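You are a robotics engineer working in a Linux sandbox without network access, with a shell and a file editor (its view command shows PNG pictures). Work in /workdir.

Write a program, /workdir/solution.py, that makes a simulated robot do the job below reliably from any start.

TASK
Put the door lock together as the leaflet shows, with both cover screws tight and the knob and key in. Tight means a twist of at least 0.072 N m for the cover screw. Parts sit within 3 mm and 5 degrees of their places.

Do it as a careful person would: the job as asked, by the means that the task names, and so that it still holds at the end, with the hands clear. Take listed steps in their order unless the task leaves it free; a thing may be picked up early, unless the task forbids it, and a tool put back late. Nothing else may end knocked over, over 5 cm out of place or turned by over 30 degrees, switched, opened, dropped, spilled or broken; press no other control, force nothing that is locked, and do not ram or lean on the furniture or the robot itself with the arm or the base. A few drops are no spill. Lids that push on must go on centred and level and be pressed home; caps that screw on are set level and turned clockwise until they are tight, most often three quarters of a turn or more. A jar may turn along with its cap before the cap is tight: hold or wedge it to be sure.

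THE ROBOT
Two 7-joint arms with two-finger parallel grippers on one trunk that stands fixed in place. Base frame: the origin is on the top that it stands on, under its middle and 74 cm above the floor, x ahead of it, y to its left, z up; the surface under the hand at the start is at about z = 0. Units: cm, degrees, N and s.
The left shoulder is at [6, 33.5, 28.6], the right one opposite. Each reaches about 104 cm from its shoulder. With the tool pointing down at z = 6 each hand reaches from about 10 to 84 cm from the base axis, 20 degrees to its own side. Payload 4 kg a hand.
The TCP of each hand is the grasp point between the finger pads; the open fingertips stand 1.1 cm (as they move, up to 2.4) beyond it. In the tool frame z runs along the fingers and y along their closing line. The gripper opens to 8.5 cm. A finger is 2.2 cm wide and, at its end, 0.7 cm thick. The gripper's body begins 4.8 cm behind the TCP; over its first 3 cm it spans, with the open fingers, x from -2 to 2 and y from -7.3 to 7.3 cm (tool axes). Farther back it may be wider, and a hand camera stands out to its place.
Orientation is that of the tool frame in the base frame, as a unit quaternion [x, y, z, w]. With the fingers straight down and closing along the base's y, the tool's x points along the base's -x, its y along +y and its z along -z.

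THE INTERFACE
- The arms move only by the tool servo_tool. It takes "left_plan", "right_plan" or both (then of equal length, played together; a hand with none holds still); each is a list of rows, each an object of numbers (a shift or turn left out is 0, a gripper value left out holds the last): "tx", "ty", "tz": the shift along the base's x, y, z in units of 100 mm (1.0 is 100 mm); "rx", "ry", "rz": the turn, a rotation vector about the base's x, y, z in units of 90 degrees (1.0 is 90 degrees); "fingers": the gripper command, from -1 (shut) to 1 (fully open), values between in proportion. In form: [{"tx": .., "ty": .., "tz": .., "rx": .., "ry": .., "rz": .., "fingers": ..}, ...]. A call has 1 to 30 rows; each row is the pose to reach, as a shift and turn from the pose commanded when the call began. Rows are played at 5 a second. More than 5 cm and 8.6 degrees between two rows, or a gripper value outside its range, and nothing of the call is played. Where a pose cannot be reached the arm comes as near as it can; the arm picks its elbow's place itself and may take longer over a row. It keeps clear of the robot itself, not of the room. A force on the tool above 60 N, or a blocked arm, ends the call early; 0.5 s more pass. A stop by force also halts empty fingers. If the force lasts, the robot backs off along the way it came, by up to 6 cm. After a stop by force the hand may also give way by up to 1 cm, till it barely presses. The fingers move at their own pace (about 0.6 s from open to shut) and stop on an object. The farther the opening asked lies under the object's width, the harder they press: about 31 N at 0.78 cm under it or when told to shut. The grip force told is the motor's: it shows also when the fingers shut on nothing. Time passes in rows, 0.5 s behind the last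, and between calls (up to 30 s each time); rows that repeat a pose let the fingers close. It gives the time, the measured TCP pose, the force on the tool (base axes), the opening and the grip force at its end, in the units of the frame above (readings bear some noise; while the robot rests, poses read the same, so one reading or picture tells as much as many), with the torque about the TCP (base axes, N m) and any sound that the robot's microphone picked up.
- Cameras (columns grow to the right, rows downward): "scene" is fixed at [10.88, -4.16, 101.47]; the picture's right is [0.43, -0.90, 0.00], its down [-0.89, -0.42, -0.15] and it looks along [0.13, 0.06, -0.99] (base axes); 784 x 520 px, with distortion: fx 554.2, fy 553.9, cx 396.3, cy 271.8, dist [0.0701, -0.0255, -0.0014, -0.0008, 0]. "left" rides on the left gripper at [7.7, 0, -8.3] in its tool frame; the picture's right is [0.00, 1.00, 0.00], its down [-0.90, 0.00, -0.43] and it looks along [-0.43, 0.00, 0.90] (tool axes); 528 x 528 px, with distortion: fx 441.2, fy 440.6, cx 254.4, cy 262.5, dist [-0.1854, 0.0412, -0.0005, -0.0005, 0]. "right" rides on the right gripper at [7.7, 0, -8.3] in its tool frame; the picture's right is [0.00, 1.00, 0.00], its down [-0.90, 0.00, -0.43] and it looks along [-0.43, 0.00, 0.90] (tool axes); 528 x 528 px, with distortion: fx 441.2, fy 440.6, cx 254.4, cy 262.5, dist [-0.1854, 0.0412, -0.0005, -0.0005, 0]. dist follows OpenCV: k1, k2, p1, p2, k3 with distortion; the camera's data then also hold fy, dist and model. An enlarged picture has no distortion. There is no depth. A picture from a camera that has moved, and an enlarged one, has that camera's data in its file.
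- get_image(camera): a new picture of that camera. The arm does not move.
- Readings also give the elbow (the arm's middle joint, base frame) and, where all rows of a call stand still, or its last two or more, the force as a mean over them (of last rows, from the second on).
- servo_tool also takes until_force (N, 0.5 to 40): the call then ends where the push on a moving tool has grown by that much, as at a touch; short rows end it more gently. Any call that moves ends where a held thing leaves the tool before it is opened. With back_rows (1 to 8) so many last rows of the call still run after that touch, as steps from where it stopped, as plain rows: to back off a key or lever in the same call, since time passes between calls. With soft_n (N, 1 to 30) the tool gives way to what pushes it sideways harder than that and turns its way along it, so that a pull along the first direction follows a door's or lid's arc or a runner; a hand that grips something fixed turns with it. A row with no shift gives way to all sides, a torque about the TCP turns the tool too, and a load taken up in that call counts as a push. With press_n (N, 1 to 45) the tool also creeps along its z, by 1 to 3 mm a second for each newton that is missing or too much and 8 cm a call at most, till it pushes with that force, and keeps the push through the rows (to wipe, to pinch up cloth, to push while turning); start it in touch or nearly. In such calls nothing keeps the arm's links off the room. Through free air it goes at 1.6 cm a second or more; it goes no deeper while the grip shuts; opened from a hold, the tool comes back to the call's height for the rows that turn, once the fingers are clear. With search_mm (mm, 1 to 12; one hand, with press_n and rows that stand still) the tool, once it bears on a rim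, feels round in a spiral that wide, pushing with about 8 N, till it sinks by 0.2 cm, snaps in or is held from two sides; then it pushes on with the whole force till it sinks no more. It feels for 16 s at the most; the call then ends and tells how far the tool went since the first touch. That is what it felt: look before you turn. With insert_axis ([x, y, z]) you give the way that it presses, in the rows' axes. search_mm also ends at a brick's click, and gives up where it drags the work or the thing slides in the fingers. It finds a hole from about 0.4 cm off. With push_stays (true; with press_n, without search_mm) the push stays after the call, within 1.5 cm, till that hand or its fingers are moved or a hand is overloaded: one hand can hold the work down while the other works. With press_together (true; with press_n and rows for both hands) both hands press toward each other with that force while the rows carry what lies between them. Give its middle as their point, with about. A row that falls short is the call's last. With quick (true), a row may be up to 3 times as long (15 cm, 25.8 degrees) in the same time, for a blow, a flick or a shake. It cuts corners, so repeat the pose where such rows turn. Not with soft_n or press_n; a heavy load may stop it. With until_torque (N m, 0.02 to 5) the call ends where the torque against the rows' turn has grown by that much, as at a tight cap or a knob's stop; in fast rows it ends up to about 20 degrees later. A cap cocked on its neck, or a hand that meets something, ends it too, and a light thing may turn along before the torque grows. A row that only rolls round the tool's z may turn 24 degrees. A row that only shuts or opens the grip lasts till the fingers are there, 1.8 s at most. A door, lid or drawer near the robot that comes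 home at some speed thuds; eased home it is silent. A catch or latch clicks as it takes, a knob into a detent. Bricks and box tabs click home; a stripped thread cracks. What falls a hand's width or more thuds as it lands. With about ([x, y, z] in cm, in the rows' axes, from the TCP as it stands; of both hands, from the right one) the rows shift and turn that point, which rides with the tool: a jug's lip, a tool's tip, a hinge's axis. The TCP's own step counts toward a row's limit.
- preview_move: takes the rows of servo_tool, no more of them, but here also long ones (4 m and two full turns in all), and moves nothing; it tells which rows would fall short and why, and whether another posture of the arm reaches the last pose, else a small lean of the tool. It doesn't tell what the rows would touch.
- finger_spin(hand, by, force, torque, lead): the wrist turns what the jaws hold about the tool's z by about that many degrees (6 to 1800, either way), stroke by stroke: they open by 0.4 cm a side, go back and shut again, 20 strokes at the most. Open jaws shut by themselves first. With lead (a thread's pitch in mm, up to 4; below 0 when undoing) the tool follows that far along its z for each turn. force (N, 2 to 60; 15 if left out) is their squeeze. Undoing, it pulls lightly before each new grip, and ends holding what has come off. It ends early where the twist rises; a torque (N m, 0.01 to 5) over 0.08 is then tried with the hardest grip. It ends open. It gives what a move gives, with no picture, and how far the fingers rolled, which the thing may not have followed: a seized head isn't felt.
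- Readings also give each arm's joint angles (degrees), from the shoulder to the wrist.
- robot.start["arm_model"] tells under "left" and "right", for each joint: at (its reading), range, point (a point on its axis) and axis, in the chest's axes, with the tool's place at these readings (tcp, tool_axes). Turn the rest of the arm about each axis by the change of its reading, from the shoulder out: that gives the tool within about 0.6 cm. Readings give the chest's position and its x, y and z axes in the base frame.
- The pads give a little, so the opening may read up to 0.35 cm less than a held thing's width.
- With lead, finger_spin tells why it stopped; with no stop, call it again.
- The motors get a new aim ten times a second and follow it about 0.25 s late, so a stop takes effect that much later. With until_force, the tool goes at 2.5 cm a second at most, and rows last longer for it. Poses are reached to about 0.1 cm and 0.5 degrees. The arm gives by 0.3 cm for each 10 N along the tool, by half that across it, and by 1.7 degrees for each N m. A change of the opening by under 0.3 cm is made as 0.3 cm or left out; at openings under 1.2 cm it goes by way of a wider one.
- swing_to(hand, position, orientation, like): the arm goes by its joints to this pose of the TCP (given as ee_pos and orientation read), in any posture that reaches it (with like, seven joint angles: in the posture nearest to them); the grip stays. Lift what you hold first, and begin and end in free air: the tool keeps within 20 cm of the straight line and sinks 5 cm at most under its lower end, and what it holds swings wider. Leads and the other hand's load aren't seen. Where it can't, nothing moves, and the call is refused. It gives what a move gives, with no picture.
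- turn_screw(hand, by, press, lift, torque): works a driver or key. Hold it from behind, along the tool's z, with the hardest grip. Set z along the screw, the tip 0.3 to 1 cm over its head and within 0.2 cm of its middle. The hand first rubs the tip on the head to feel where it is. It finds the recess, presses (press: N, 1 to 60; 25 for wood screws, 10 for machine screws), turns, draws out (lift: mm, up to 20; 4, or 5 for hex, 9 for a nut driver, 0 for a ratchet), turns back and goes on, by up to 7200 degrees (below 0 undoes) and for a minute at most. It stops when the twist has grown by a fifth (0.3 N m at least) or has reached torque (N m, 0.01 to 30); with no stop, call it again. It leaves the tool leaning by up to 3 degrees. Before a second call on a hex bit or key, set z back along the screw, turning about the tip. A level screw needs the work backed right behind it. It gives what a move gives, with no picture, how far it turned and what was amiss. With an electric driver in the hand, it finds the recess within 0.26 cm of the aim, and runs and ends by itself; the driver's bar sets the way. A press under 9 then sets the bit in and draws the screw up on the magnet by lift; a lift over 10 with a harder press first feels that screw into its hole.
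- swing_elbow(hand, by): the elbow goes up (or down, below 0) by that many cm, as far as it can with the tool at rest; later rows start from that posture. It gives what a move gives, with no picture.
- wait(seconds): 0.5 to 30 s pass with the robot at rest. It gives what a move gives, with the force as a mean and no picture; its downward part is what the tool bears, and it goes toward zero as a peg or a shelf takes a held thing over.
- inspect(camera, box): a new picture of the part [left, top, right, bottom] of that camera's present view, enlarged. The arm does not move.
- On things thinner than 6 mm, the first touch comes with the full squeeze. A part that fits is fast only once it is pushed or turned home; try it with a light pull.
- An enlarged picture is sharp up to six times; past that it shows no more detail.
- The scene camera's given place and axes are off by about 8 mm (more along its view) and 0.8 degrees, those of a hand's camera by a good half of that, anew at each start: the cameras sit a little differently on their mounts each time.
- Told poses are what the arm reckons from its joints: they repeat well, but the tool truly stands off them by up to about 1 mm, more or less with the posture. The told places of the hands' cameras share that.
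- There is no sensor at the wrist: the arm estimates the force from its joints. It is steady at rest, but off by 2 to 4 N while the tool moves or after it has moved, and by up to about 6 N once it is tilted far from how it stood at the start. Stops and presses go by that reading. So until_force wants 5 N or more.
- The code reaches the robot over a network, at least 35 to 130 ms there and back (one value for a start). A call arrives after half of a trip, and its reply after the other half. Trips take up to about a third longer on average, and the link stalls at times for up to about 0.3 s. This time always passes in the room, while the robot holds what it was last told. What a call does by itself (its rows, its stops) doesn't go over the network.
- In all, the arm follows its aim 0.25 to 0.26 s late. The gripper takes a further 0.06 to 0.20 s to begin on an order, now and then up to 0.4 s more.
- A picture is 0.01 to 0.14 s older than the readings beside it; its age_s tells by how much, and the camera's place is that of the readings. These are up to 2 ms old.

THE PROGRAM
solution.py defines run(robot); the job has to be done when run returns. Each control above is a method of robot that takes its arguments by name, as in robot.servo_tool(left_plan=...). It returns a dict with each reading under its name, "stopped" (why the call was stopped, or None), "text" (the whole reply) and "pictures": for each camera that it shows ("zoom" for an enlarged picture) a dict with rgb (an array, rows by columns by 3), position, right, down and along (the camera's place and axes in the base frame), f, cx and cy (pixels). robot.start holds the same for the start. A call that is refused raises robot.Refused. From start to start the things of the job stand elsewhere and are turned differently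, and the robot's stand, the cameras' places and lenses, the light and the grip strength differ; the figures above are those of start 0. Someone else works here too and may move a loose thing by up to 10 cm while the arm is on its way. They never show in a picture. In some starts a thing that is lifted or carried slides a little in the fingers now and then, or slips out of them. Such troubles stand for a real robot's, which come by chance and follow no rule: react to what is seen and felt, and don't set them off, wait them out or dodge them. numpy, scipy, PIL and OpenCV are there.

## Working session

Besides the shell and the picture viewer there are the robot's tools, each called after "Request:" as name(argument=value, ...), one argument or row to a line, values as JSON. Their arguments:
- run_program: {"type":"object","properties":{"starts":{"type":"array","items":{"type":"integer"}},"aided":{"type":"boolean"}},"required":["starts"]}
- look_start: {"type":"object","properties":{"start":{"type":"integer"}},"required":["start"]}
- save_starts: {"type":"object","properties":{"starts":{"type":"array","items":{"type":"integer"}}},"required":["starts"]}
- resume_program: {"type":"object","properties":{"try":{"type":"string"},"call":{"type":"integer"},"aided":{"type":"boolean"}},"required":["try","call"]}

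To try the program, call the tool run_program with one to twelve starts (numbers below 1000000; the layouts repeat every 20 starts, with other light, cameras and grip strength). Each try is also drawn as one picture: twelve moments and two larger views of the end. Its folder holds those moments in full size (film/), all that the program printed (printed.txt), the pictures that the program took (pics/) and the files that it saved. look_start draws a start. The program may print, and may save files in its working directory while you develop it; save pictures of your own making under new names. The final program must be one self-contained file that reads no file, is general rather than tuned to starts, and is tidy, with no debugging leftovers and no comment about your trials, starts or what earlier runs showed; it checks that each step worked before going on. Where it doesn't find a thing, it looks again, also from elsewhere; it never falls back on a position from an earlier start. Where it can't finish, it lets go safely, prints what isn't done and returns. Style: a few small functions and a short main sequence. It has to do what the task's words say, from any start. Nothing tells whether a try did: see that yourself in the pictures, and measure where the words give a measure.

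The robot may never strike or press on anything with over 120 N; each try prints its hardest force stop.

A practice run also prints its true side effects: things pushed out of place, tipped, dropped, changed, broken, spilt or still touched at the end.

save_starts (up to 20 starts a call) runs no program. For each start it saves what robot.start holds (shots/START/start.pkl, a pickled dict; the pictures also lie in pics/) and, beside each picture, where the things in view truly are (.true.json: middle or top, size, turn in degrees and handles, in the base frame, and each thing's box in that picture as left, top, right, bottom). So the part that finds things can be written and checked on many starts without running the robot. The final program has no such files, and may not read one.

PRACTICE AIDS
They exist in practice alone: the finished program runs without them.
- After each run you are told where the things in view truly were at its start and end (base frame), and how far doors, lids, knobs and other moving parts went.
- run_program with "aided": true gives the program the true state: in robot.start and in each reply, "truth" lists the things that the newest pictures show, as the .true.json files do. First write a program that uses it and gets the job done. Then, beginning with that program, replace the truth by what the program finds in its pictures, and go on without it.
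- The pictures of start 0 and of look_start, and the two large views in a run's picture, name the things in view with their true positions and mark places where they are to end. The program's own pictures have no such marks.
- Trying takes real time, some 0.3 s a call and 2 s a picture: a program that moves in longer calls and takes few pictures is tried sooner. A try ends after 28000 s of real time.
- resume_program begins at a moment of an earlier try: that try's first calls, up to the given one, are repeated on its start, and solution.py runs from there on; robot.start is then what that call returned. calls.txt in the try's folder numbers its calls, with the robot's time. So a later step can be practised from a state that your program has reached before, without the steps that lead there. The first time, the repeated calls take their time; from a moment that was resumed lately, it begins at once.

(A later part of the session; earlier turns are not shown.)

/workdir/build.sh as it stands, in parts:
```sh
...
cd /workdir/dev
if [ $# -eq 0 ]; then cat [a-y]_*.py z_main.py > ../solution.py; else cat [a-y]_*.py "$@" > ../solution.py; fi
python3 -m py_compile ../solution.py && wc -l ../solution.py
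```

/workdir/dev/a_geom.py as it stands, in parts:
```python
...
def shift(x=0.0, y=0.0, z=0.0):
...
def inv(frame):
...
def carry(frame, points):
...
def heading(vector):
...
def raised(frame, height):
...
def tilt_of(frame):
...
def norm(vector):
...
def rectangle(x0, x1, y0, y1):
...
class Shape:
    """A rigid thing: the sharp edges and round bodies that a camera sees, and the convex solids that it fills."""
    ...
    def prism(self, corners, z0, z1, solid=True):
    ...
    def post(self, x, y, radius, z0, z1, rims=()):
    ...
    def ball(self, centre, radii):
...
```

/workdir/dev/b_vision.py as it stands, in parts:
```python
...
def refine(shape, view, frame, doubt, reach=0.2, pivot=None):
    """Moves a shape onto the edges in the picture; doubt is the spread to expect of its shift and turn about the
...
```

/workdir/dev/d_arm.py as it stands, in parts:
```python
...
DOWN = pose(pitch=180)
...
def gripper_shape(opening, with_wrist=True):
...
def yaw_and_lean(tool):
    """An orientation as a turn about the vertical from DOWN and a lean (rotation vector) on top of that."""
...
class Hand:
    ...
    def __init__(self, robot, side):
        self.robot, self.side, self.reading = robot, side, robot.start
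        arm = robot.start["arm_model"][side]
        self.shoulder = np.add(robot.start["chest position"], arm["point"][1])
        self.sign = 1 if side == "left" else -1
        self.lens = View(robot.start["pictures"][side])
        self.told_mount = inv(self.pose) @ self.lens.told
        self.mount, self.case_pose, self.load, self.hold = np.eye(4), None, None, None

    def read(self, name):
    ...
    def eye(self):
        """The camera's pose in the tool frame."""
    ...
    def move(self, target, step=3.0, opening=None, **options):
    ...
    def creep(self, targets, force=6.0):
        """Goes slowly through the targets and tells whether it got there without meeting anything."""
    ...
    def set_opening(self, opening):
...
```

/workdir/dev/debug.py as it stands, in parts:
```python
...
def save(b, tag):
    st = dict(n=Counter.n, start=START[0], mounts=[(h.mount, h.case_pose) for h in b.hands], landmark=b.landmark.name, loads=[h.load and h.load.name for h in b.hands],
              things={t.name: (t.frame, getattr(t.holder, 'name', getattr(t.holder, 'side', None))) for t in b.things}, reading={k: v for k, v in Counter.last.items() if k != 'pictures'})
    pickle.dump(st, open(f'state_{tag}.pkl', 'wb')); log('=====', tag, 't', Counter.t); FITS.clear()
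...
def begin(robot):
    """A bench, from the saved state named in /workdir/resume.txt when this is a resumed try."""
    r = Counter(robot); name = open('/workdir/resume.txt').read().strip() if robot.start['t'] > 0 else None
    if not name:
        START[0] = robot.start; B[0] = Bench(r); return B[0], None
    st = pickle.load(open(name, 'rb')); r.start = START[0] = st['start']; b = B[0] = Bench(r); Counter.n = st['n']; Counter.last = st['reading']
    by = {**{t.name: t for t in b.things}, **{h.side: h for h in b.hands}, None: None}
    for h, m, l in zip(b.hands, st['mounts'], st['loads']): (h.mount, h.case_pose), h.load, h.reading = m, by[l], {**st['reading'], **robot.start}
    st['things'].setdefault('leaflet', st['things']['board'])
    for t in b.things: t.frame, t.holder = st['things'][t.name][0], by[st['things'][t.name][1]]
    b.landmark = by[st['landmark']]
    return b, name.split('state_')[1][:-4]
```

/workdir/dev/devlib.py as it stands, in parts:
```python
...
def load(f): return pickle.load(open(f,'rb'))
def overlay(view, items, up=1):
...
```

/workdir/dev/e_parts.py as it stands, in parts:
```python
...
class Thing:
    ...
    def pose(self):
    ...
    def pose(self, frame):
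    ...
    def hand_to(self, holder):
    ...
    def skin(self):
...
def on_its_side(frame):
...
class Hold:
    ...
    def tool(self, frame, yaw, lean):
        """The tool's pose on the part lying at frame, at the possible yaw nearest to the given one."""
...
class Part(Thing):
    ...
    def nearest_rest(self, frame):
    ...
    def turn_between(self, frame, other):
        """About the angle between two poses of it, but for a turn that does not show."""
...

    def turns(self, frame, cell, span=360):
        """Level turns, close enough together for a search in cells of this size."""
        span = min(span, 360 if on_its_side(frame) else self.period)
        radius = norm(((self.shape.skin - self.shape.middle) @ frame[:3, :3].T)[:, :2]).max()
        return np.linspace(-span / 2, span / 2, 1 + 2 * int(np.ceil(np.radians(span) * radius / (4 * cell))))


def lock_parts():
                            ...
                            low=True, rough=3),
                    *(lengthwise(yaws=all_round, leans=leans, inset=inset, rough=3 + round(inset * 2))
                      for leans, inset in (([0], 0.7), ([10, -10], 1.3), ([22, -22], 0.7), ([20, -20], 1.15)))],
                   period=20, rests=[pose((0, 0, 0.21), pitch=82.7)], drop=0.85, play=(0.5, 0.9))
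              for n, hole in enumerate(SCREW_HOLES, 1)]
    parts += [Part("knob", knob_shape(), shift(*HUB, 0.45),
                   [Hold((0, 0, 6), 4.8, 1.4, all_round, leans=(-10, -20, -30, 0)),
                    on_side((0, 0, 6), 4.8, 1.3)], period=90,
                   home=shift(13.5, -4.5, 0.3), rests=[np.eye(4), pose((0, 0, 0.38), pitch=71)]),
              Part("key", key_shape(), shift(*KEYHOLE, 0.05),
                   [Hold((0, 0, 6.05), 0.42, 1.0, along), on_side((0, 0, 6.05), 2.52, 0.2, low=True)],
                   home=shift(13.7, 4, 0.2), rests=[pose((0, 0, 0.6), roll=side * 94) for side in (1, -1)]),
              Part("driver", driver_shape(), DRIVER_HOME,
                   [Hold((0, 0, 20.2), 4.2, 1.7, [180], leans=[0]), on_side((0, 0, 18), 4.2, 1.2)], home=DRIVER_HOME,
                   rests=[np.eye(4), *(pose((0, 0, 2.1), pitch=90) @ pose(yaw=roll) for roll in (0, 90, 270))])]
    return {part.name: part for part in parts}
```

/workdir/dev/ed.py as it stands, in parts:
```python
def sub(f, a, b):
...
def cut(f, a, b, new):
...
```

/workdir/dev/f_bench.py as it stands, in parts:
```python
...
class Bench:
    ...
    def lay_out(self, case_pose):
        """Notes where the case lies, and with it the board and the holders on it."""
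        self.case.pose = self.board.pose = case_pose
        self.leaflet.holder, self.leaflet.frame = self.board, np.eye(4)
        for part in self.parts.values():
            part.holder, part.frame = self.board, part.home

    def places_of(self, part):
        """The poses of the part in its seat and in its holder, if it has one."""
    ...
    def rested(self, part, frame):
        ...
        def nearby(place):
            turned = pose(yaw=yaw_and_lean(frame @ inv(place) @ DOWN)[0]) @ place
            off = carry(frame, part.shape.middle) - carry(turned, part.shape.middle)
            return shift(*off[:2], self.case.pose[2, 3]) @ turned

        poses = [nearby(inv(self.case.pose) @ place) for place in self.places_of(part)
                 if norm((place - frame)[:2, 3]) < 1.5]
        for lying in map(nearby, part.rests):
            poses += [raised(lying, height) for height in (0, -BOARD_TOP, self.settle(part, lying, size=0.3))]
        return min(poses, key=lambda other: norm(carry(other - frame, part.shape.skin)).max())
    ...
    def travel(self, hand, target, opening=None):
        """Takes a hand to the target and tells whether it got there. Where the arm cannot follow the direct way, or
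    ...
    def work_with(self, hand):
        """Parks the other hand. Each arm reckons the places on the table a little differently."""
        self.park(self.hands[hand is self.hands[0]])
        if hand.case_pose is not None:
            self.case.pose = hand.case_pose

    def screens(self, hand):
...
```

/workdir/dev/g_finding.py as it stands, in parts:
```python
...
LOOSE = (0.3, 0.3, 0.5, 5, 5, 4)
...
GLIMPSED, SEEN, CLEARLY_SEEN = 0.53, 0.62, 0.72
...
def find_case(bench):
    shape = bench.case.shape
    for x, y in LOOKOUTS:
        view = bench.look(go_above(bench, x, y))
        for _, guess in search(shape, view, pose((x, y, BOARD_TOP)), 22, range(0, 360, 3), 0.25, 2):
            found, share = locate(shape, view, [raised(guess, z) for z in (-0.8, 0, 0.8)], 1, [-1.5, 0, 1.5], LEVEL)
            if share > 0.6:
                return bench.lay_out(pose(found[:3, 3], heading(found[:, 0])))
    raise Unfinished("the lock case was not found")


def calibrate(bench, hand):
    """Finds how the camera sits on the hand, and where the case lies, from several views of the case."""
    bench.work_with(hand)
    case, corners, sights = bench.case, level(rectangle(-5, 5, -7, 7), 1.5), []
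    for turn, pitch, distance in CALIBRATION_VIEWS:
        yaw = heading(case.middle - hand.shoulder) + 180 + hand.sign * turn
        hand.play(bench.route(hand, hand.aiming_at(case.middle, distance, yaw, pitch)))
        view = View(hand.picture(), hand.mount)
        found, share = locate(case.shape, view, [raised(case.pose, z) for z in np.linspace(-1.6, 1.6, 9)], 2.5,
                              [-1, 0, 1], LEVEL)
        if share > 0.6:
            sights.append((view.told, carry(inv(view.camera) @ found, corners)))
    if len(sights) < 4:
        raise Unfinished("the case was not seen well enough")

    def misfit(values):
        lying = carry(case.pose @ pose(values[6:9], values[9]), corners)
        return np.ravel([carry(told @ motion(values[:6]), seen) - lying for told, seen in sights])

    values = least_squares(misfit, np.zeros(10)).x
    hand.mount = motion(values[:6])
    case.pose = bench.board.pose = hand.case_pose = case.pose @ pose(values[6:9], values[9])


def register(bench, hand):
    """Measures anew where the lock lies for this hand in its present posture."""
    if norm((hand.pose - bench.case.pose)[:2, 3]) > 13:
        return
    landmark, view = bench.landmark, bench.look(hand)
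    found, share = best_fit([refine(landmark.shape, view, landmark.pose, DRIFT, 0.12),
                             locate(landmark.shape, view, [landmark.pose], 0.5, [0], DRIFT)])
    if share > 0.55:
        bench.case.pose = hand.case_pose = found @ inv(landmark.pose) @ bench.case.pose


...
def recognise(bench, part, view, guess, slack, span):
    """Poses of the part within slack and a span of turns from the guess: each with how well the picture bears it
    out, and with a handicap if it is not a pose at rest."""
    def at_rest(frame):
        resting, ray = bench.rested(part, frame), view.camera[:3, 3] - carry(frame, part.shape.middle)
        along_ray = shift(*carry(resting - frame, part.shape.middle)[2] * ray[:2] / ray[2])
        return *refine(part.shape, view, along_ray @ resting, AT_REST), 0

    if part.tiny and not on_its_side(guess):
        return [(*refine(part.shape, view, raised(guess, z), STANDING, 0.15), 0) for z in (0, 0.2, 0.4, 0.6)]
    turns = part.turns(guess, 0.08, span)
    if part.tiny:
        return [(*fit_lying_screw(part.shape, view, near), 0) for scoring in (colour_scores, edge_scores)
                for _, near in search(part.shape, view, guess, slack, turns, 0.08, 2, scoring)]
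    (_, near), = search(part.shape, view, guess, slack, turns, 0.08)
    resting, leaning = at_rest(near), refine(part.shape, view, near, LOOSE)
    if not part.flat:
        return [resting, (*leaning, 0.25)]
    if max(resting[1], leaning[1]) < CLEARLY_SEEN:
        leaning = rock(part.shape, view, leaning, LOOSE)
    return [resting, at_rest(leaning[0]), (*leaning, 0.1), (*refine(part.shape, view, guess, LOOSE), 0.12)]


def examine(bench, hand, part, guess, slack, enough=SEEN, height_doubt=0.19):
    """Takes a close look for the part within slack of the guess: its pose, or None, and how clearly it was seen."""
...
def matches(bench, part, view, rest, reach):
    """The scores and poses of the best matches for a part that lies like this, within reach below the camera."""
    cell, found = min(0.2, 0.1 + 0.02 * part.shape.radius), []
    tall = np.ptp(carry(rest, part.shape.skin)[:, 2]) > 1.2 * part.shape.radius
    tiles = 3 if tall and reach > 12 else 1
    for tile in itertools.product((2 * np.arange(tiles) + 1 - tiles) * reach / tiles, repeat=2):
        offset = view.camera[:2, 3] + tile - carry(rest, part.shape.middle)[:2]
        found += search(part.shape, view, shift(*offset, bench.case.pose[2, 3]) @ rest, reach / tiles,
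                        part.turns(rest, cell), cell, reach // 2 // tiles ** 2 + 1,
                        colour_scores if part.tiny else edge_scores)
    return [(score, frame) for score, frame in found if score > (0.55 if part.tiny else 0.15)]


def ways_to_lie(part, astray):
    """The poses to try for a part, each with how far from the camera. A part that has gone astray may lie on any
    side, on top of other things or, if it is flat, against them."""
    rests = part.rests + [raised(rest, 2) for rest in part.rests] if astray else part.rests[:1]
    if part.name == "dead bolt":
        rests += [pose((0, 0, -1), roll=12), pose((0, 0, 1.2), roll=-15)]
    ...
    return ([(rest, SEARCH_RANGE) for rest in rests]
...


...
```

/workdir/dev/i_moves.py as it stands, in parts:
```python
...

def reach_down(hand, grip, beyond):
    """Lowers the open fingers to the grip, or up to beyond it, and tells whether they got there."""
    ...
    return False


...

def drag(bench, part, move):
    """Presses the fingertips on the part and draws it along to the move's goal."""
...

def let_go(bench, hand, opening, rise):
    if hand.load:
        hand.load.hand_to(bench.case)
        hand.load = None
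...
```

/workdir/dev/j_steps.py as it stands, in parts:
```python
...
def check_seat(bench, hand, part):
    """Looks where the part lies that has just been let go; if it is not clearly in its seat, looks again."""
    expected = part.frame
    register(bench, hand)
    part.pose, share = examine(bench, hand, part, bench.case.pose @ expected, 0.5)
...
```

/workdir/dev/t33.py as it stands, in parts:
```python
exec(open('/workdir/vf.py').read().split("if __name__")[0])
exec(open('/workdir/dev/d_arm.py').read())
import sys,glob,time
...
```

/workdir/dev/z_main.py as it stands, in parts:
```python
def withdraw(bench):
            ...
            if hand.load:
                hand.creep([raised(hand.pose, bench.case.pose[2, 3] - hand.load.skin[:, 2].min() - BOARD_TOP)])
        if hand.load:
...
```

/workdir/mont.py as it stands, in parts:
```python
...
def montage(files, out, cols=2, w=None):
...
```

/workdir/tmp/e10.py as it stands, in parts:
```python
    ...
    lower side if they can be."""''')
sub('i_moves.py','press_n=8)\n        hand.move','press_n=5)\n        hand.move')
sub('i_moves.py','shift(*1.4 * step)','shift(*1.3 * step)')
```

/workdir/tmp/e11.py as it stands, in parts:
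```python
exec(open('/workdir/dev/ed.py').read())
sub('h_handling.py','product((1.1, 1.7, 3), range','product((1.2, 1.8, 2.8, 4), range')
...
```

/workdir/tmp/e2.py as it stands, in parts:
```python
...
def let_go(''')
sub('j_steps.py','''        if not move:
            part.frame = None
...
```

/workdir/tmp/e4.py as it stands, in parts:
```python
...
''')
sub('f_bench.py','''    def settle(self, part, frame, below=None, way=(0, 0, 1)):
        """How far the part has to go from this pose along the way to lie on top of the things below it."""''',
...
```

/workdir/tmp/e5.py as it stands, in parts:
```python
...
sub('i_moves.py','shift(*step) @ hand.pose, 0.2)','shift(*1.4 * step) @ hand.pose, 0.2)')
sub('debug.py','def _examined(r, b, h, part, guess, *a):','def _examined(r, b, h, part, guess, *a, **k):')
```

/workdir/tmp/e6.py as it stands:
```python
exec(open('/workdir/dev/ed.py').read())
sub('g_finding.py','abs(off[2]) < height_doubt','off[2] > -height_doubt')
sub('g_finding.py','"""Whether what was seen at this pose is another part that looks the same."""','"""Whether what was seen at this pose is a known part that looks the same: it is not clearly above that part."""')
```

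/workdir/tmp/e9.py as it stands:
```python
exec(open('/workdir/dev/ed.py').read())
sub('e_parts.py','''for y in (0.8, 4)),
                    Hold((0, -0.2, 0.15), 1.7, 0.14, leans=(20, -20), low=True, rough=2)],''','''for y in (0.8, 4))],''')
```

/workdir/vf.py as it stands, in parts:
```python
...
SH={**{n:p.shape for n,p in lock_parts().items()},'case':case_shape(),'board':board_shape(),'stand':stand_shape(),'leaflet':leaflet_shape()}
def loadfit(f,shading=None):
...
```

```bash
cd /workdir && f() { grep -v " reg \|was asked\|PREVIEW\|creep -0" | sed 's/  */ /g; s/ F \[.*//; s/examine/ex/' | cut -c1-118; }; awk '/===== tight/,/unfinished/' runs/048_start45/log.txt | grep -v "NO$" | f | head -40; python3 vf.py 4 400 runs/048_start45/fits/{597,608,609,617,622,627,649,676}_ex0.pkl
```

```text
[574] ===== tightening t 881.9
[574] PLAN knob 13.54 -3.85 0.29 | 0.1 0.1 2.1 -> [ 2.4 -2.7] right hold 0 [300.3 -10. 6.4 1. ]
[578] ex knob r 0.79 0.95 13.61 -4.06 0.45 | 0.2 -0.1 -5.9 0.79
[580] ex knob r 0.79 0.81 13.59 -4.05 0.42 | 0.2 -0.1 -8.8 0.79
[582] creep 3.57 True left [ 0.01 -0.01 0.03]
[583] shut 4.71 39.1
[583] pick True w [1.41, 4.71]
[585] STOP servo_tool stopped in row 13 (right hand): the held thing left the tool; the commanded pose is now th
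[585] DROPPED knob -0.00 14.03 3.96 | 0.0 0.1 0.1 w 0.0 None
[609] ex knob l 0.61 (4: 0.69) 0.68 1.53 23.96 0.02 | 58.1 53.9 -80.2 0.69
[676] ex knob l 0.64 (4: 0.64) 0.62 -0.01 12.72 0.27 | -47.9 59.1 67.3 0.64
[691] ex knob l 0.47 (4: 0.62) 0.62 0.42 12.45 0.31 | -49.6 62.0 75.1 0.62
[691] PLAN knob 0.42 12.45 0.31 | -49.6 62.0 75.1 -> [ 4.6 11.4] left hold 1 [82.4 0. 6.4 2.5]
[696] pick False w [6.42, 6.42]
[764] ex knob l 0.62 (4: 0.65) 0.65 0.16 12.59 0.27 | -49.5 59.4 67.9 0.65
[842] ex knob l 0.56 (4: 0.66) 0.66 0.25 12.51 0.72 | -51.2 62.3 69.8 0.66
[857] ex knob l 0.51 (4: 0.65) 0.65 0.46 12.38 0.82 | -51.7 64.2 74.6 0.63
[857] PLAN knob 0.46 12.38 0.82 | -51.7 64.2 74.6 -> [-1.6 25.6] right hold 1 [262.9 0. 6.4 3.1]
[865] ex knob r 0.43 (4: 0.68) 0.62 -0.31 12.41 0.82 | -48.9 66.1 74.8 0.68
[867] ex knob r 0.62 (4: 0.68) 0.68 0.16 12.46 0.40 | -52.2 56.7 73.3 0.62
[869] creep 4.03 True left [-0.06 -0. 0.01]
[870] shut 4.64 39.1
[870] pick True w [8.51, 4.64]
[873] creep 1.56 True left [0.03 0.03 0.08]
[875] PLAN knob -1.53 25.58 0.41 | 27.8 67.1 -38.9 -> [ 2.4 -2.7] right hold 1 [-46.8 38. 6.4 1.3]
[880] pick False w [8.51, 6.54]
[942] ex knob l 0.46 (4: 0.62) 0.62 -0.90 25.88 0.46 | 31.4 69.0 -38.0 0.62
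[961] ex knob l 0.56 (4: 0.70) 0.69 -0.61 26.15 1.03 | 35.5 71.4 -42.4 0.70
[961] PLAN knob -0.61 26.15 1.03 | 35.5 71.4 -42.4 -> [11. 26.6] left hold 1 [127.9 0. 6.4 2.9]
[964] ex knob l 0.50 (4: 0.70) 0.70 -0.88 25.83 0.84 | 32.4 70.2 -38.8 0.70
[966] ex knob l 0.51 (4: 0.68) 0.68 -0.82 25.74 0.74 | 31.1 68.6 -39.7 0.68
[968] creep 4.09 True left [0. 0.07 0.03]
[969] shut 4.67 38.5
[969] pick True w [4.67, 6.54]
[972] creep 1.49 False left [-0.02 -0.04 0.18]
[974] PLAN knob 10.97 26.58 0.42 | 55.1 55.2 -77.1 -> [ 2.4 -2.7] right hold 1 [-90.3 31. 6.4 1.3]
[982] pick False w [6.31, 6.54]
[1029] ex knob r 0.41 (4: 0.67) 0.65 10.27 26.83 0.43 | 54.6 55.5 -76.3 0.67
[1034] ex knob r 0.65 (4: 0.67) 0.64 10.27 26.83 0.44 | 54.6 55.5 -76.4 0.65
[1075] ex knob l 0.81 0.92 11.30 26.77 0.31 | 56.9 54.1 -79.7 0.81
```

View /workdir/tmp/m.png

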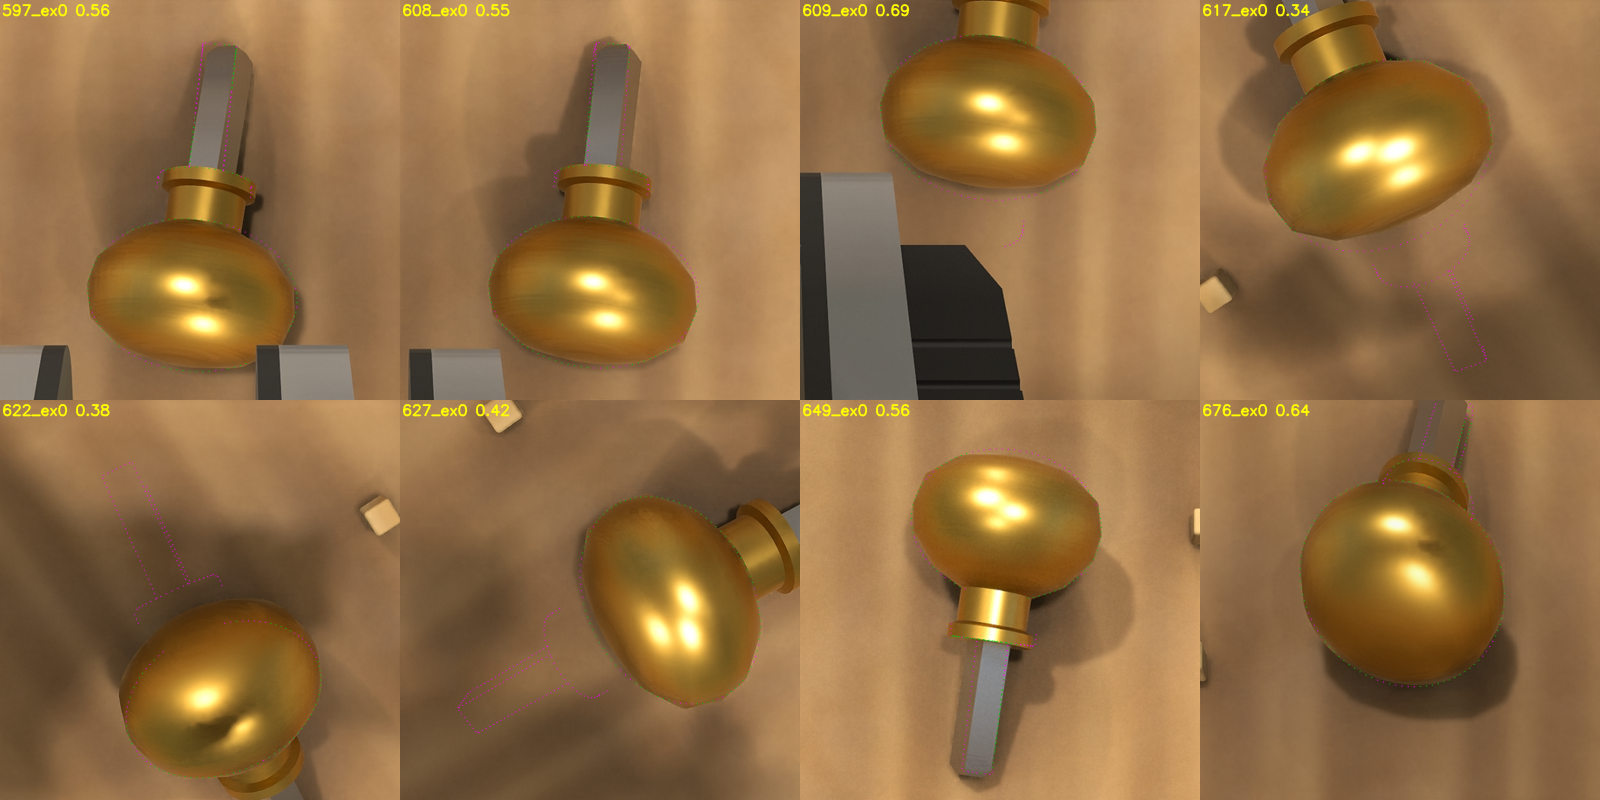

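```bash
cd /workdir && sed -n 60,208p dev/a_geom.py; awk '/===== tight/,/unfinished/' runs/048_start45/log.txt | grep "examine knob" | awk '{s=$7; gsub(/\)/,"",s); if (s+0>0.47) printf "%s %s (%s %s) %s; ", $1,s,$9,$10,$NF}'
```

```text
    return np.degrees(np.arccos(np.clip(frame[2, 2], -1, 1)))


def angle_between(frame, other):
    return norm(as_six(inv(frame) @ other)[3:])


def tipped(frame, other):
    """The angle by which a thing is tipped over between two poses."""
    return tilt_of(other @ inv(frame))


def wrap(angle, period=360.0):
    return (angle + period / 2) % period - period / 2


def norm(vector):
    return np.linalg.norm(vector, axis=-1)


# ---------------------------------------------------------------- shapes

def rectangle(x0, x1, y0, y1):
    return [(x0, y0), (x1, y0), (x1, y1), (x0, y1)]


def circle(x, y, radius, sides=24):
    turn = np.linspace(0, 2 * np.pi, sides, endpoint=False)
    return np.c_[x + radius * np.cos(turn), y + radius * np.sin(turn)]


def level(corners, z):
    return np.c_[np.asarray(corners, float), np.full(len(corners), z)]


class Shape:
    """A rigid thing: the sharp edges and round bodies that a camera sees, and the convex solids that it fills."""

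    def __init__(self, spacing):
        self.spacing = spacing
        self.lines, self.tubes = np.zeros((0, 6)), np.zeros((0, 7))
        self.balls, self.solids, self.skin = [], [], np.zeros((0, 3))

    @property
    def middle(self):
        return (self.skin.min(axis=0) + self.skin.max(axis=0)) / 2

    @property
    def radius(self):
        return norm(self.skin - self.middle).max()

    def count(self, length):
        return max(1, round(length / self.spacing))

    def along(self, start, end):
        """Rows of a point and the direction, spread evenly from start to end."""
        start, way = np.array(start, float), np.subtract(end, start)
        n = self.count(norm(way))
        return np.c_[start + np.outer((np.arange(n) + 0.5) / n, way), np.tile(way / norm(way), (n, 1))]

    def line(self, start, end):
        self.lines = np.r_[self.lines, self.along(start, end)]

    def path(self, corners, z):
        for start, end in itertools.pairwise(level(corners, z)):
            self.line(start, end)

    def loop(self, corners, z):
        self.path([*corners, corners[0]], z)

    def ring(self, x, y, radius, z):
        self.loop(circle(x, y, radius / np.cos(np.pi / 24)), z)

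    def solid(self, corners):
        hull = ConvexHull(corners)
        planes = np.r_[hull.equations, np.c_[np.eye(3), -hull.max_bound], np.c_[-np.eye(3), hull.min_bound]]
        self.solids.append((np.unique(planes.round(6) + 0.0, axis=0), hull.min_bound, hull.max_bound))
        pairs = {tuple(sorted(pair)) for face in hull.simplices for pair in itertools.combinations(face, 2)}
        points = np.concatenate([self.skin] + [np.linspace(a, b, 2 + int(norm(b - a) / max(self.spacing, 0.5)))
                                               for a, b in hull.points[list(pairs)]])
        self.skin = points[np.unique((points / np.clip(self.spacing, 0.3, 0.5)).round(), axis=0, return_index=True)[1]]

    def slab(self, corners, z0, z1):
        self.solid(np.r_[level(corners, z0), level(corners, z1)])

    def prism(self, corners, z0, z1, solid=True):
        self.loop(corners, z0)
        self.loop(corners, z1)
        for x, y in corners:
            self.line((x, y, z0), (x, y, z1))
        if solid:
            self.slab(corners, z0, z1)

    def tube(self, start, end, radius):
        rows = self.along(start, end)
        self.tubes = np.r_[self.tubes, np.c_[rows, np.full(len(rows), radius)]]

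    def post(self, x, y, radius, z0, z1, rims=()):
        self.tube((x, y, z0), (x, y, z1), radius)
        self.slab(circle(x, y, radius, 10), z0, z1)
        for z in rims:
            self.ring(x, y, radius, z)

    def ball(self, centre, radii):
        self.balls.append((np.array(centre, float), np.array(radii, float)))
        rings = [level(circle(0, 0, np.cos(up), 10), np.sin(up)) for up in np.radians([-75, -35, 0, 35, 75])]
        self.solid(centre + np.concatenate(rings) * radii)

    def all_edges(self, eye):
        """Points and directions of the sharp edges and of the round bodies' outlines from an eye, hidden or not."""
        rows = [self.lines]
        centre, axis, radius = self.tubes[:, :3], self.tubes[:, 3:6], self.tubes[:, 6:]
        side = np.cross(axis, eye - centre)
        far = np.maximum(norm(side)[:, None], radius)
        for sign in (-1, 1):
            out = radius / far * np.cross(side, axis) + sign * np.sqrt(1 - (radius / far) ** 2) * side
            rows.append(np.c_[centre + radius / far * out, axis])
        for centre, radii in self.balls:
            toward = (eye - centre) / radii
            first = np.cross(toward, (0.6, 0.8, 0.0))
            axes = np.array([first, np.cross(toward, first)])
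            axes *= np.sqrt(1 - norm(toward) ** -2) / norm(axes)[:, None]
            rim = circle(0, 0, 1, 100)
            rows.append(np.c_[centre + radii * (toward / (toward @ toward) + rim @ axes),
                              (rim[:, ::-1] * (-1, 1)) @ axes * radii / radii.max()])
        rows = np.concatenate(rows)
        return rows[:, :3], rows[:, 3:]

    def solids_near(self, columns, margin):
        low, high = columns.min(axis=1, initial=1e6) - margin, columns.max(axis=1, initial=-1e6) + margin
        return [planes for planes, start, end in self.solids if (start < high).all() and (end > low).all()]

    def hides(self, points, eye, margin=-0.015):
        """Which of the points lie behind one of the solids."""
        hidden, columns = np.zeros(len(points), bool), points.T.copy()
        for planes in self.solids_near(np.c_[columns, eye], margin):
            outside = planes[:, :3] @ columns + planes[:, 3:] - margin
            rate = planes[:, :3] @ (eye[:, None] - columns)
            cut = -outside / np.where(np.abs(rate) < 1e-9, 1e-9, rate)
            enter = np.where(rate < -1e-9, cut, 0).max(axis=0)
            leave = np.where(rate >= -1e-9, cut, 1).min(axis=0)
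            hidden |= np.maximum(enter, 0) < np.minimum(leave, 1)
        return hidden

    def distance(self, points, limit):
        """How near the points come to the solids, told up to the limit."""
        columns = points.T.copy()
        return min([limit] + [(planes[:, :3] @ columns + planes[:, 3:]).max(axis=0).min()
                              for planes in self.solids_near(columns, limit)])
[578] 13.61 (0.45 |) 0.79; [580] 13.59 (0.42 |) 0.79; [597] 0.56 (0.57 12.54) NO; [608] 0.55 (0.62 12.56) NO; [609] 0.69 (1.53 23.96) 0.69; [633] 0.53 (0.39 12.55) NO; [649] 0.56 (0.12 12.73) NO; [664] 0.52 (0.64 12.55) NO; [676] 0.64 (-0.01 12.72) 0.64; [691] 0.62 (0.42 12.45) 0.62; [701] 0.49 (0.59 12.59) NO; [712] 0.54 (0.57 12.57) NO; [722] 0.54 (0.38 12.54) NO; [738] 0.54 (0.27 12.77) NO; [753] 0.54 (0.62 12.56) NO; [764] 0.65 (0.16 12.59) 0.65; [780] 0.60 (0.16 12.59) NO; [785] 0.53 (0.16 12.59) NO; [795] 0.54 (0.15 12.79) NO; [831] 0.60 (0.53 12.32) NO; [842] 0.66 (0.25 12.51) 0.66; [857] 0.65 (0.46 12.38) 0.63; [865] 0.68 (-0.31 12.41) 0.68; [867] 0.68 (0.16 12.46) 0.62; [889] 0.49 (-0.64 25.71) NO; [900] 0.57 (-0.33 26.01) NO; [911] 0.57 (-0.63 25.59) NO; [927] 0.59 (-2.03 25.46) NO; [942] 0.62 (-0.90 25.88) 0.62; [951] 0.55 (-0.90 25.88) NO; [956] 0.48 (-0.90 25.88) NO; [961] 0.70 (-0.61 26.15) 0.70; [964] 0.70 (-0.88 25.83) 0.70; [966] 0.68 (-0.82 25.74) 0.68; [991] 0.52 (10.93 26.56) NO; [1002] 0.51 (11.20 26.65) NO; [1003] 0.48 (20.92 4.22) NO; [1013] 0.58 (11.00 26.61) NO; [1029] 0.67 (10.27 26.83) 0.67; [1034] 0.67 (10.27 26.83) 0.65; [1044] 0.57 (10.27 26.83) NO; [1059] 0.57 (10.27 26.83) NO; [1075] 11.30 (0.31 |) 0.81; [1080] 0.55 (11.73 26.26) NO; [1132] 0.57 (10.91 26.57) NO; [1190] 0.57 (26.78 -15.17) NO; 
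```

```bash
cd /workdir && cat > dev/t60.py <<'E'
import sys; sys.argv=['x']
exec(open('/workdir/vf.py').read().split("if __name__")[0])
def knob2():
    shape = Shape(0.12)
    shape.prism(rectangle(-0.4, 0.4, -0.4, 0.4), 0, 3.26)
    shape.post(0, 0, 1.1, 3.26, 3.6, rims=[3.26,3.6])
    shape.post(0, 0, 0.85, 3.6, 4.4)
    shape.ball((0, 0, 6), (2.4, 2.4, 1.7))
    return shape
K=knob2(); ims=[]
for n in (597,608,649,676,691,780,867,951,966,1044,1059,1080):
    v,d=loadfit(f'runs/048_start45/fits/{n}_ex0.pkl'); v.screens=[s for s in v.screens if s[0] is not SH['knob']]
    F0,s0=max(((f[2],f[3]) for f in d['fits']),key=lambda f:f[1]); C=d['case']; out=[]
    for sh in (SH['knob'],K):
        fits=[(*refine(sh,v,F0@pose(yaw=sp),LOOSE,0.3),sp) for sp in range(0,90,15)]
        F,s,sp=max(fits,key=lambda f:f[1]); F,s=refine(sh,v,F,LOOSE,0.15)
        out.append('%.2f tilt %.0f z %.2f ballz %.2f spin %.0f'%(s,tilt_of(F),(inv(C)@F)[2,3],carry(inv(C)@F,(0,0,6))[2],heading(F[2])%90))
    print(n,'%.2f'%s0,*out,sep=' | '); ims.append(overlay(v,[(K,F)],2))
montage(ims[:6],'tmp/m.png',3,600)
E
python3 dev/t60.py
```

```text
597 | 0.56 | 0.70 tilt 73 z 0.51 ballz 2.26 spin 56 | 0.63 tilt 71 z 0.46 ballz 2.40 spin 57
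608 | 0.55 | 0.74 tilt 73 z 0.53 ballz 2.29 spin 56 | 0.69 tilt 72 z 0.58 ballz 2.49 spin 56
649 | 0.56 | 0.77 tilt 69 z 0.06 ballz 2.20 spin 58 | 0.73 tilt 69 z 0.06 ballz 2.20 spin 58
676 | 0.64 | 0.67 tilt 72 z 0.25 ballz 2.07 spin 43 | 0.59 tilt 70 z -0.01 ballz 2.01 spin 16
691 | 0.62 | 0.77 tilt 73 z 0.38 ballz 2.17 spin 56 | 0.66 tilt 75 z 0.75 ballz 2.33 spin 15
780 | 0.60 | 0.74 tilt 73 z 0.40 ballz 2.20 spin 56 | 0.67 tilt 75 z 0.76 ballz 2.33 spin 14
867 | 0.68 | 0.77 tilt 72 z 0.58 ballz 2.42 spin 57 | 0.71 tilt 74 z 0.81 ballz 2.51 spin 56
951 | 0.55 | 0.62 tilt 78 z 1.05 ballz 2.24 spin 74 | 0.56 tilt 77 z 0.99 ballz 2.29 spin 74
966 | 0.68 | 0.71 tilt 73 z 0.72 ballz 2.44 spin 57 | 0.70 tilt 73 z 0.72 ballz 2.44 spin 57
1044 | 0.57 | 0.72 tilt 76 z 0.95 ballz 2.38 spin 56 | 0.69 tilt 76 z 0.99 ballz 2.41 spin 56
1059 | 0.57 | 0.76 tilt 76 z 0.94 ballz 2.39 spin 56 | 0.72 tilt 76 z 1.00 ballz 2.42 spin 56
1080 | 0.55 | 0.68 tilt 69 z 0.10 ballz 2.21 spin 74 | 0.69 tilt 69 z 0.12 ballz 2.22 spin 74
```

View /workdir/tmp/m.png

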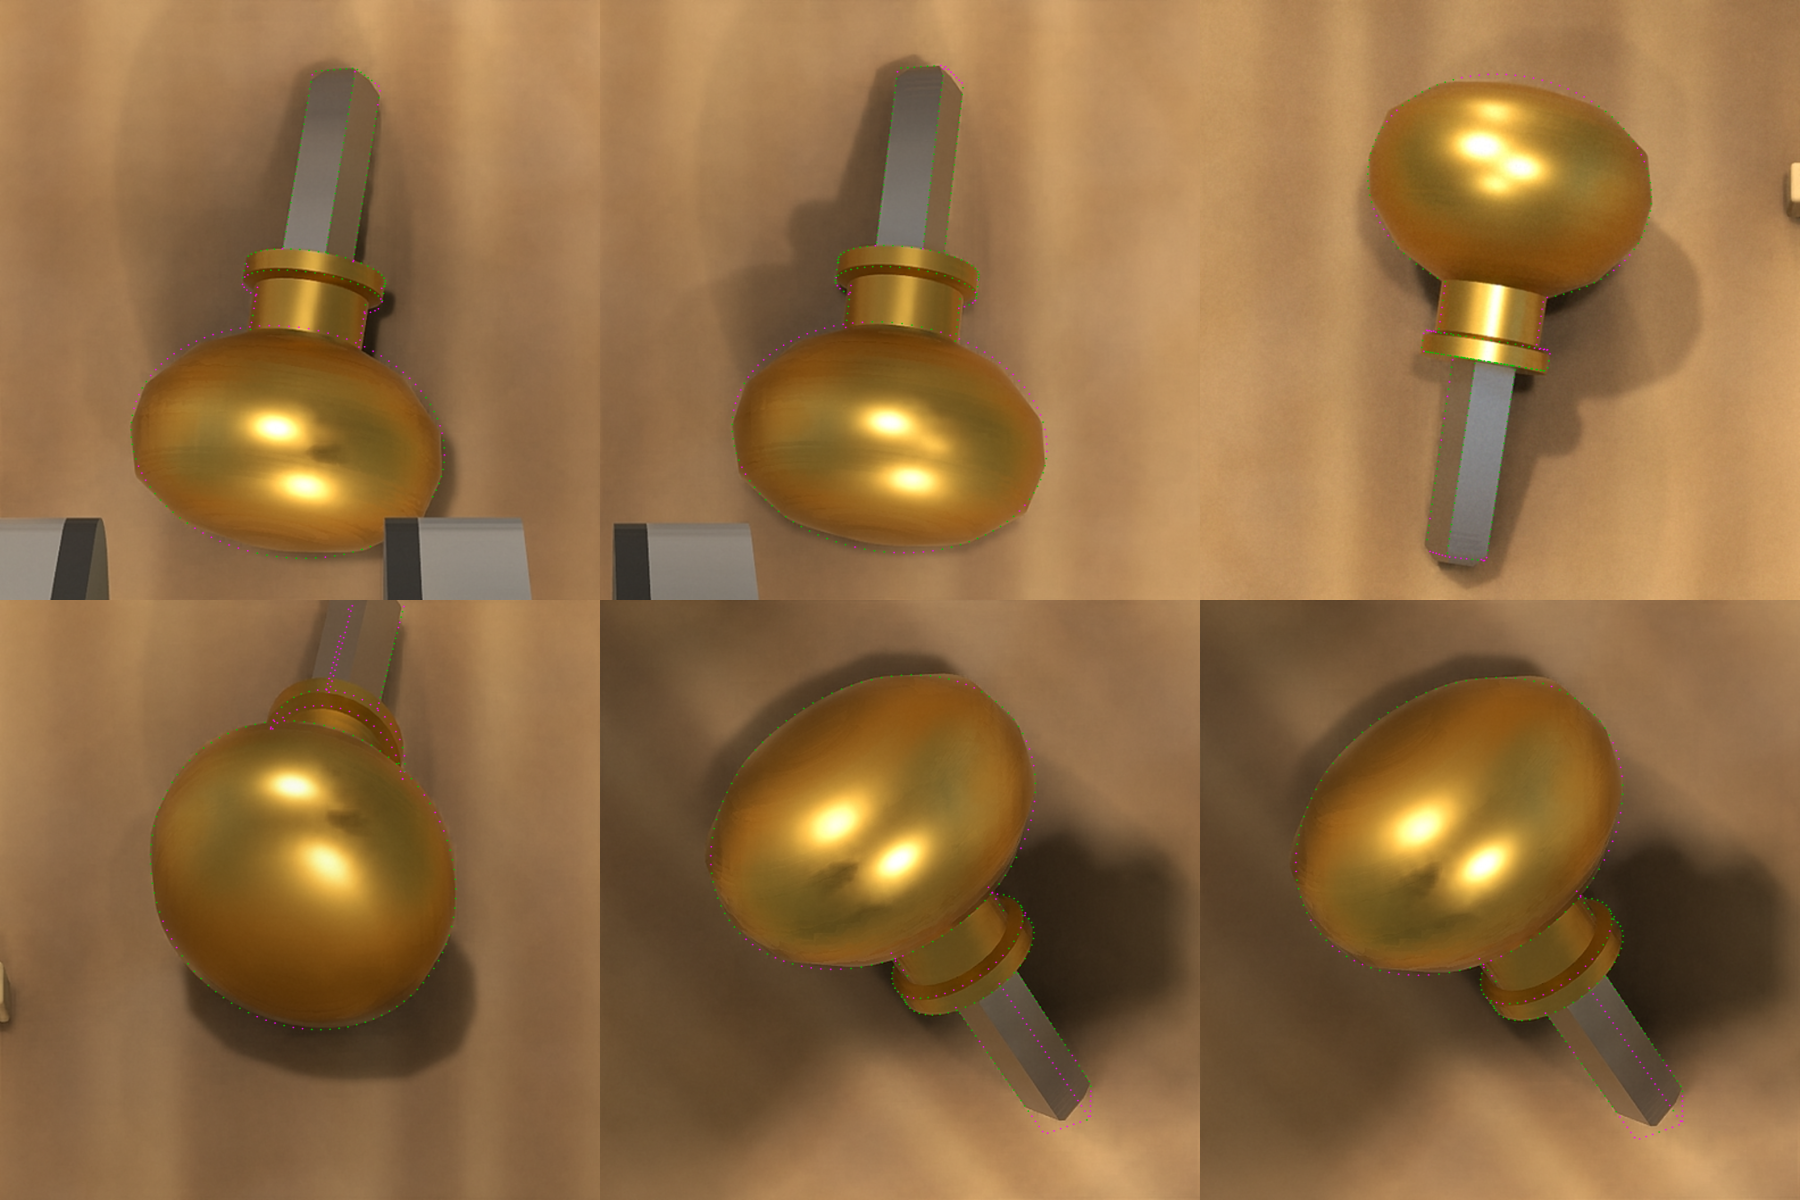

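```bash
cd /workdir && rm -rf tmp/dev_bak7 && cp -r dev tmp/dev_bak7 && python3 - <<'E'
exec(open('/workdir/dev/ed.py').read())
# frames
sub('d_arm.py',"self.mount, self.case_pose, self.load","self.mount, self.board_pose, self.load")
sub('f_bench.py',"""        self.case.pose = self.board.pose = case_pose
        self.leaflet.holder, self.leaflet.frame = self.board, np.eye(4)
""","""        self.board.pose = case_pose
        for thing in (self.case, self.leaflet):
            thing.holder, thing.frame = self.board, np.eye(4)
""")
sub('f_bench.py',"""        if hand.case_pose is not None:
            self.case.pose = hand.case_pose
""","""        if hand.board_pose is not None:
            self.board.pose, self.case.frame = hand.board_pose, raised(self.case.frame, -self.case.frame[2, 3])
""")
sub('f_bench.py',"""            turned = pose(yaw=yaw_and_lean(frame @ inv(place) @ DOWN)[0]) @ place
            off = carry(frame, part.shape.middle) - carry(turned, part.shape.middle)
            return shift(*off[:2], self.case.pose[2, 3]) @ turned

        poses = [nearby(inv(self.case.pose) @ place) for place in self.places_of(part)
                 if norm((place - frame)[:2, 3]) < 1.5]
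        for lying in map(nearby, part.rests):
""","""            turned = pose(yaw=yaw_and_lean(frame @ inv(place) @ DOWN)[0]) @ place
            return shift(*carry(frame - turned, part.shape.middle)[:2]) @ turned

        poses = [nearby(place) for place in self.places_of(part) if norm((place - frame)[:2, 3]) < 1.5]
        for lying in (nearby(self.board.pose @ rest) for rest in part.rests):
""")
sub('g_finding.py',"case.pose = bench.board.pose = hand.case_pose = case.pose @ pose(values[6:9], values[9])","bench.board.pose = hand.board_pose = case.pose @ pose(values[6:9], values[9])")
sub('g_finding.py',"bench.case.pose = hand.case_pose = found","bench.case.pose = found")
sub('g_finding.py',"shift(*offset, bench.case.pose[2, 3]) @ rest","shift(*offset, bench.board.pose[2, 3]) @ rest")
sub('g_finding.py',"""    resting, leaning = at_rest(near), refine(part.shape, view, near, LOOSE)
    if not part.flat:
        return [resting, (*leaning, 0.25)]
""","""    leaning = refine(part.shape, view, near, LOOSE)
    if not part.flat:
        rolls = [inv(part.nearest_rest(near)) @ rest for rest in part.rests if on_its_side(rest) and on_its_side(near)]
        return [*(at_rest(near @ roll) for roll in rolls or [np.eye(4)]), (*leaning, 0.25)]
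    resting = at_rest(near)
""")
sub('g_finding.py',"""    rests = part.rests + [raised(rest, 2) for rest in part.rests] if astray else part.rests[:1]
""","""    sides = part.rests if part.period == 360 else part.rests[:2]
    rests = sides + [raised(rest, 2) for rest in sides] if astray else sides[:1]
""")
sub('e_parts.py',"""                   home=shift(13.5, -4.5, 0.3), rests=[np.eye(4), pose((0, 0, 0.38), pitch=71)]),""",
"""                   home=shift(13.5, -4.5, 0.3),
                   rests=[np.eye(4), *(pose((0, 0, 0.47), pitch=72) @ pose(yaw=roll) for roll in range(0, 90, 15))]),""")
sub('i_moves.py',"hand.load.hand_to(bench.case)","hand.load.hand_to(bench.board)")
sub('j_steps.py',"    expected = part.frame\n","    expected = inv(bench.case.pose) @ part.pose\n")
sub('j_steps.py',"bench.case.pose[2, 3] - hand.load.skin","bench.board.pose[2, 3] - hand.load.skin")
sub('debug.py',"(h.mount, h.case_pose) for h","(h.mount, h.board_pose) for h")
sub('debug.py',"(h.mount, h.case_pose), h.load","(h.mount, h.board_pose), h.load")
sub('debug.py',"    b.landmark = by[st['landmark']]\n","""    if b.case.holder is None: b.case.hand_to(b.board)
    b.landmark = by[st['landmark']]
""")
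sub('t24.py',"    return b\n","    if b.case.holder is None: b.case.hand_to(b.board)\n    return b\n")
E
grep -n "case_pose" dev/[a-z]_*.py; sed -n 1,58p dev/a_geom.py
```

```text
dev/f_bench.py:24:    def lay_out(self, case_pose):
dev/f_bench.py:26:        self.board.pose = case_pose
import contextlib
import copy
import dataclasses
import functools
import itertools
import re

import cv2
import numpy as np
from scipy.ndimage import median_filter
from scipy.optimize import least_squares
from scipy.spatial import ConvexHull
from scipy.spatial.transform import Rotation


# ---------------------------------------------------------------- poses (4 x 4, cm and degrees)

def pose(at=(0, 0, 0), yaw=0.0, pitch=0.0, roll=0.0):
    angles = np.radians([yaw, pitch, roll])
    (cy, cp, cr), (sy, sp, sr) = np.cos(angles), np.sin(angles)
    return np.array([[cy * cp, cy * sp * sr - sy * cr, cy * sp * cr + sy * sr, at[0]],
                     [sy * cp, sy * sp * sr + cy * cr, sy * sp * cr - cy * sr, at[1]],
                     [-sp, cp * sr, cp * cr, at[2]], [0, 0, 0, 1]])


def shift(x=0.0, y=0.0, z=0.0):
    out = np.eye(4)
    out[:3, 3] = x, y, z
    return out


def motion(six):
    """The pose made of a shift and a rotation vector."""
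    out = shift(*six[:3])
    out[:3, :3] = cv2.Rodrigues(np.radians(np.asarray(six[3:6], float)))[0]
    return out


def as_six(frame):
    return np.r_[frame[:3, 3], Rotation.from_matrix(frame[:3, :3]).as_rotvec(degrees=True)]


def inv(frame):
    return np.linalg.inv(frame)


def carry(frame, points):
    return np.asarray(points, float) @ frame[:3, :3].T + frame[:3, 3]


def heading(vector):
    return np.degrees(np.arctan2(vector[1], vector[0]))


def raised(frame, height):
    return shift(z=height) @ frame

Traceback (most recent call last):
  File "<stdin>", line 49, in <module>
  File "<string>", line 2, in sub
AssertionError: ('/workdir/dev/j_steps.py', 0, 'bench.case.pose[2, 3] - hand.load.skin')
```

```bash
cd /workdir && python3 - <<'E'
exec(open('/workdir/dev/ed.py').read())
sub('z_main.py',"bench.case.pose[2, 3] - hand.load.skin","bench.board.pose[2, 3] - hand.load.skin")
sub('debug.py',"(h.mount, h.case_pose) for h","(h.mount, h.board_pose) for h")
sub('debug.py',"(h.mount, h.case_pose), h.load","(h.mount, h.board_pose), h.load")
sub('debug.py',"    b.landmark = by[st['landmark']]\n","""    if b.case.holder is None: b.case.hand_to(b.board)
    b.landmark = by[st['landmark']]
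""")
sub('t24.py',"    return b\n","    if b.case.holder is None: b.case.hand_to(b.board)\n    return b\n")
cut('i_moves.py',"def reach_down","def drag",'''def reach_down(hand, grip, beyond, short):
    """Lowers the open fingers to the grip, or up to beyond it, and tells whether they are at most short of it."""
    for _ in range(2):
        hand.creep([raised(grip, -beyond)])
        if hand.pose[2, 3] < grip[2, 3] + short:
            return True
    return False


def approach(bench, part, move):
    """Brings the open fingers by sight just above the part: how far above its grip, or None if that fails."""
    hand, grip = move.hand, move.tool(part.pose)
    clear = part.skin[:, 2].max() - carry(grip, gripper_shape(round(move.opening, 1)).skin)[:, 2].min() + 0.8
    if not bench.travel(hand, raised(grip, clear + 5), move.opening):
        return None
    for slack in (2.0, 0.5):
        before = part.pose
        part.pose, _ = examine(bench, hand, part, before, slack, GLIMPSED)
        if part.frame is None or part.has_left(before):
            return None
        hand.move(raised(move.tool(part.pose), clear), step=1.5)
    return clear


def pick(bench, part, move):
    """Takes hold of the part and tells whether that worked. Where the fingertips feel for the ground, that tells
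    how high the part lies in them."""
    hand, hold, expected = move.hand, move.hold, part.pose
    if clear := approach(bench, part, move):
        grip = move.tool(part.pose)
        if reach_down(hand, grip, 0.35 * hold.low, 0.3 if part.tiny else 0.2):
            felt = raised(part.pose, hold.low * (hand.pose - grip)[2, 3])
            hand.set_opening(0)
            if hold.fits(hand.opening):
                hand.load, hand.hold, part.holder, part.pose = part, hold, hand, felt
                part.frame = shift(y=-carry(part.frame, hold.pinch)[1]) @ part.frame
                return True
        let_go(bench, hand, move.opening, clear)
    if part.frame is None or not part.has_left(expected):
        part.missed.append((hand, hold, move.tool(expected)))
    return False


''')
sub('e_parts.py','''    def turns(self, frame, cell''','''    def has_left(self, frame):
        """Whether it lies so far from this pose that a grip planned there may not suit it."""
        return norm(carry(self.pose - frame, self.shape.middle)) > 1.2 or self.turn_between(self.pose, frame) > 20

    def turns(self, frame, cell''')
E
cat dev/ed.py; ./build.sh; sed -n 1,60p dev/i_moves.py | tail -25
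```

```text
def sub(f, a, b):
    f = '/workdir/dev/' + f; s = open(f).read(); assert s.count(a) == 1, (f, s.count(a), a); open(f, 'w').write(s.replace(a, b))
def cut(f, a, b, new):
    f = '/workdir/dev/' + f; s = open(f).read(); i = s.index(a); j = s.index(b, i + 1) if b else len(s); open(f, 'w').write(s[:i] + new + s[j:])
1951 ../solution.py
    how high the part lies in them."""
    hand, hold, expected = move.hand, move.hold, part.pose
    if clear := approach(bench, part, move):
        grip = move.tool(part.pose)
        if reach_down(hand, grip, 0.35 * hold.low, 0.3 if part.tiny else 0.2):
            felt = raised(part.pose, hold.low * (hand.pose - grip)[2, 3])
            hand.set_opening(0)
            if hold.fits(hand.opening):
                hand.load, hand.hold, part.holder, part.pose = part, hold, hand, felt
                part.frame = shift(y=-carry(part.frame, hold.pinch)[1]) @ part.frame
                return True
        let_go(bench, hand, move.opening, clear)
    if part.frame is None or not part.has_left(expected):
        part.missed.append((hand, hold, move.tool(expected)))
    return False


def drag(bench, part, move):
    """Presses the fingertips on the part and draws it along to the move's goal."""
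    hand, step = move.hand, (bench.case.pose @ move.goal - part.pose)[:2, 3]
    bench.work_with(hand)
    if clear := approach(bench, part, dataclasses.replace(move, opening=move.hold.width)):
        hand.creep([raised(move.tool(part.pose), -0.6)])
        hand.play([hand.pose] * 4 + hand.way(hand.pose, shift(*1.3 * step) @ hand.pose, 0.2), press_n=5)
        hand.move(raised(hand.pose, clear + 1), step=1.0)
```

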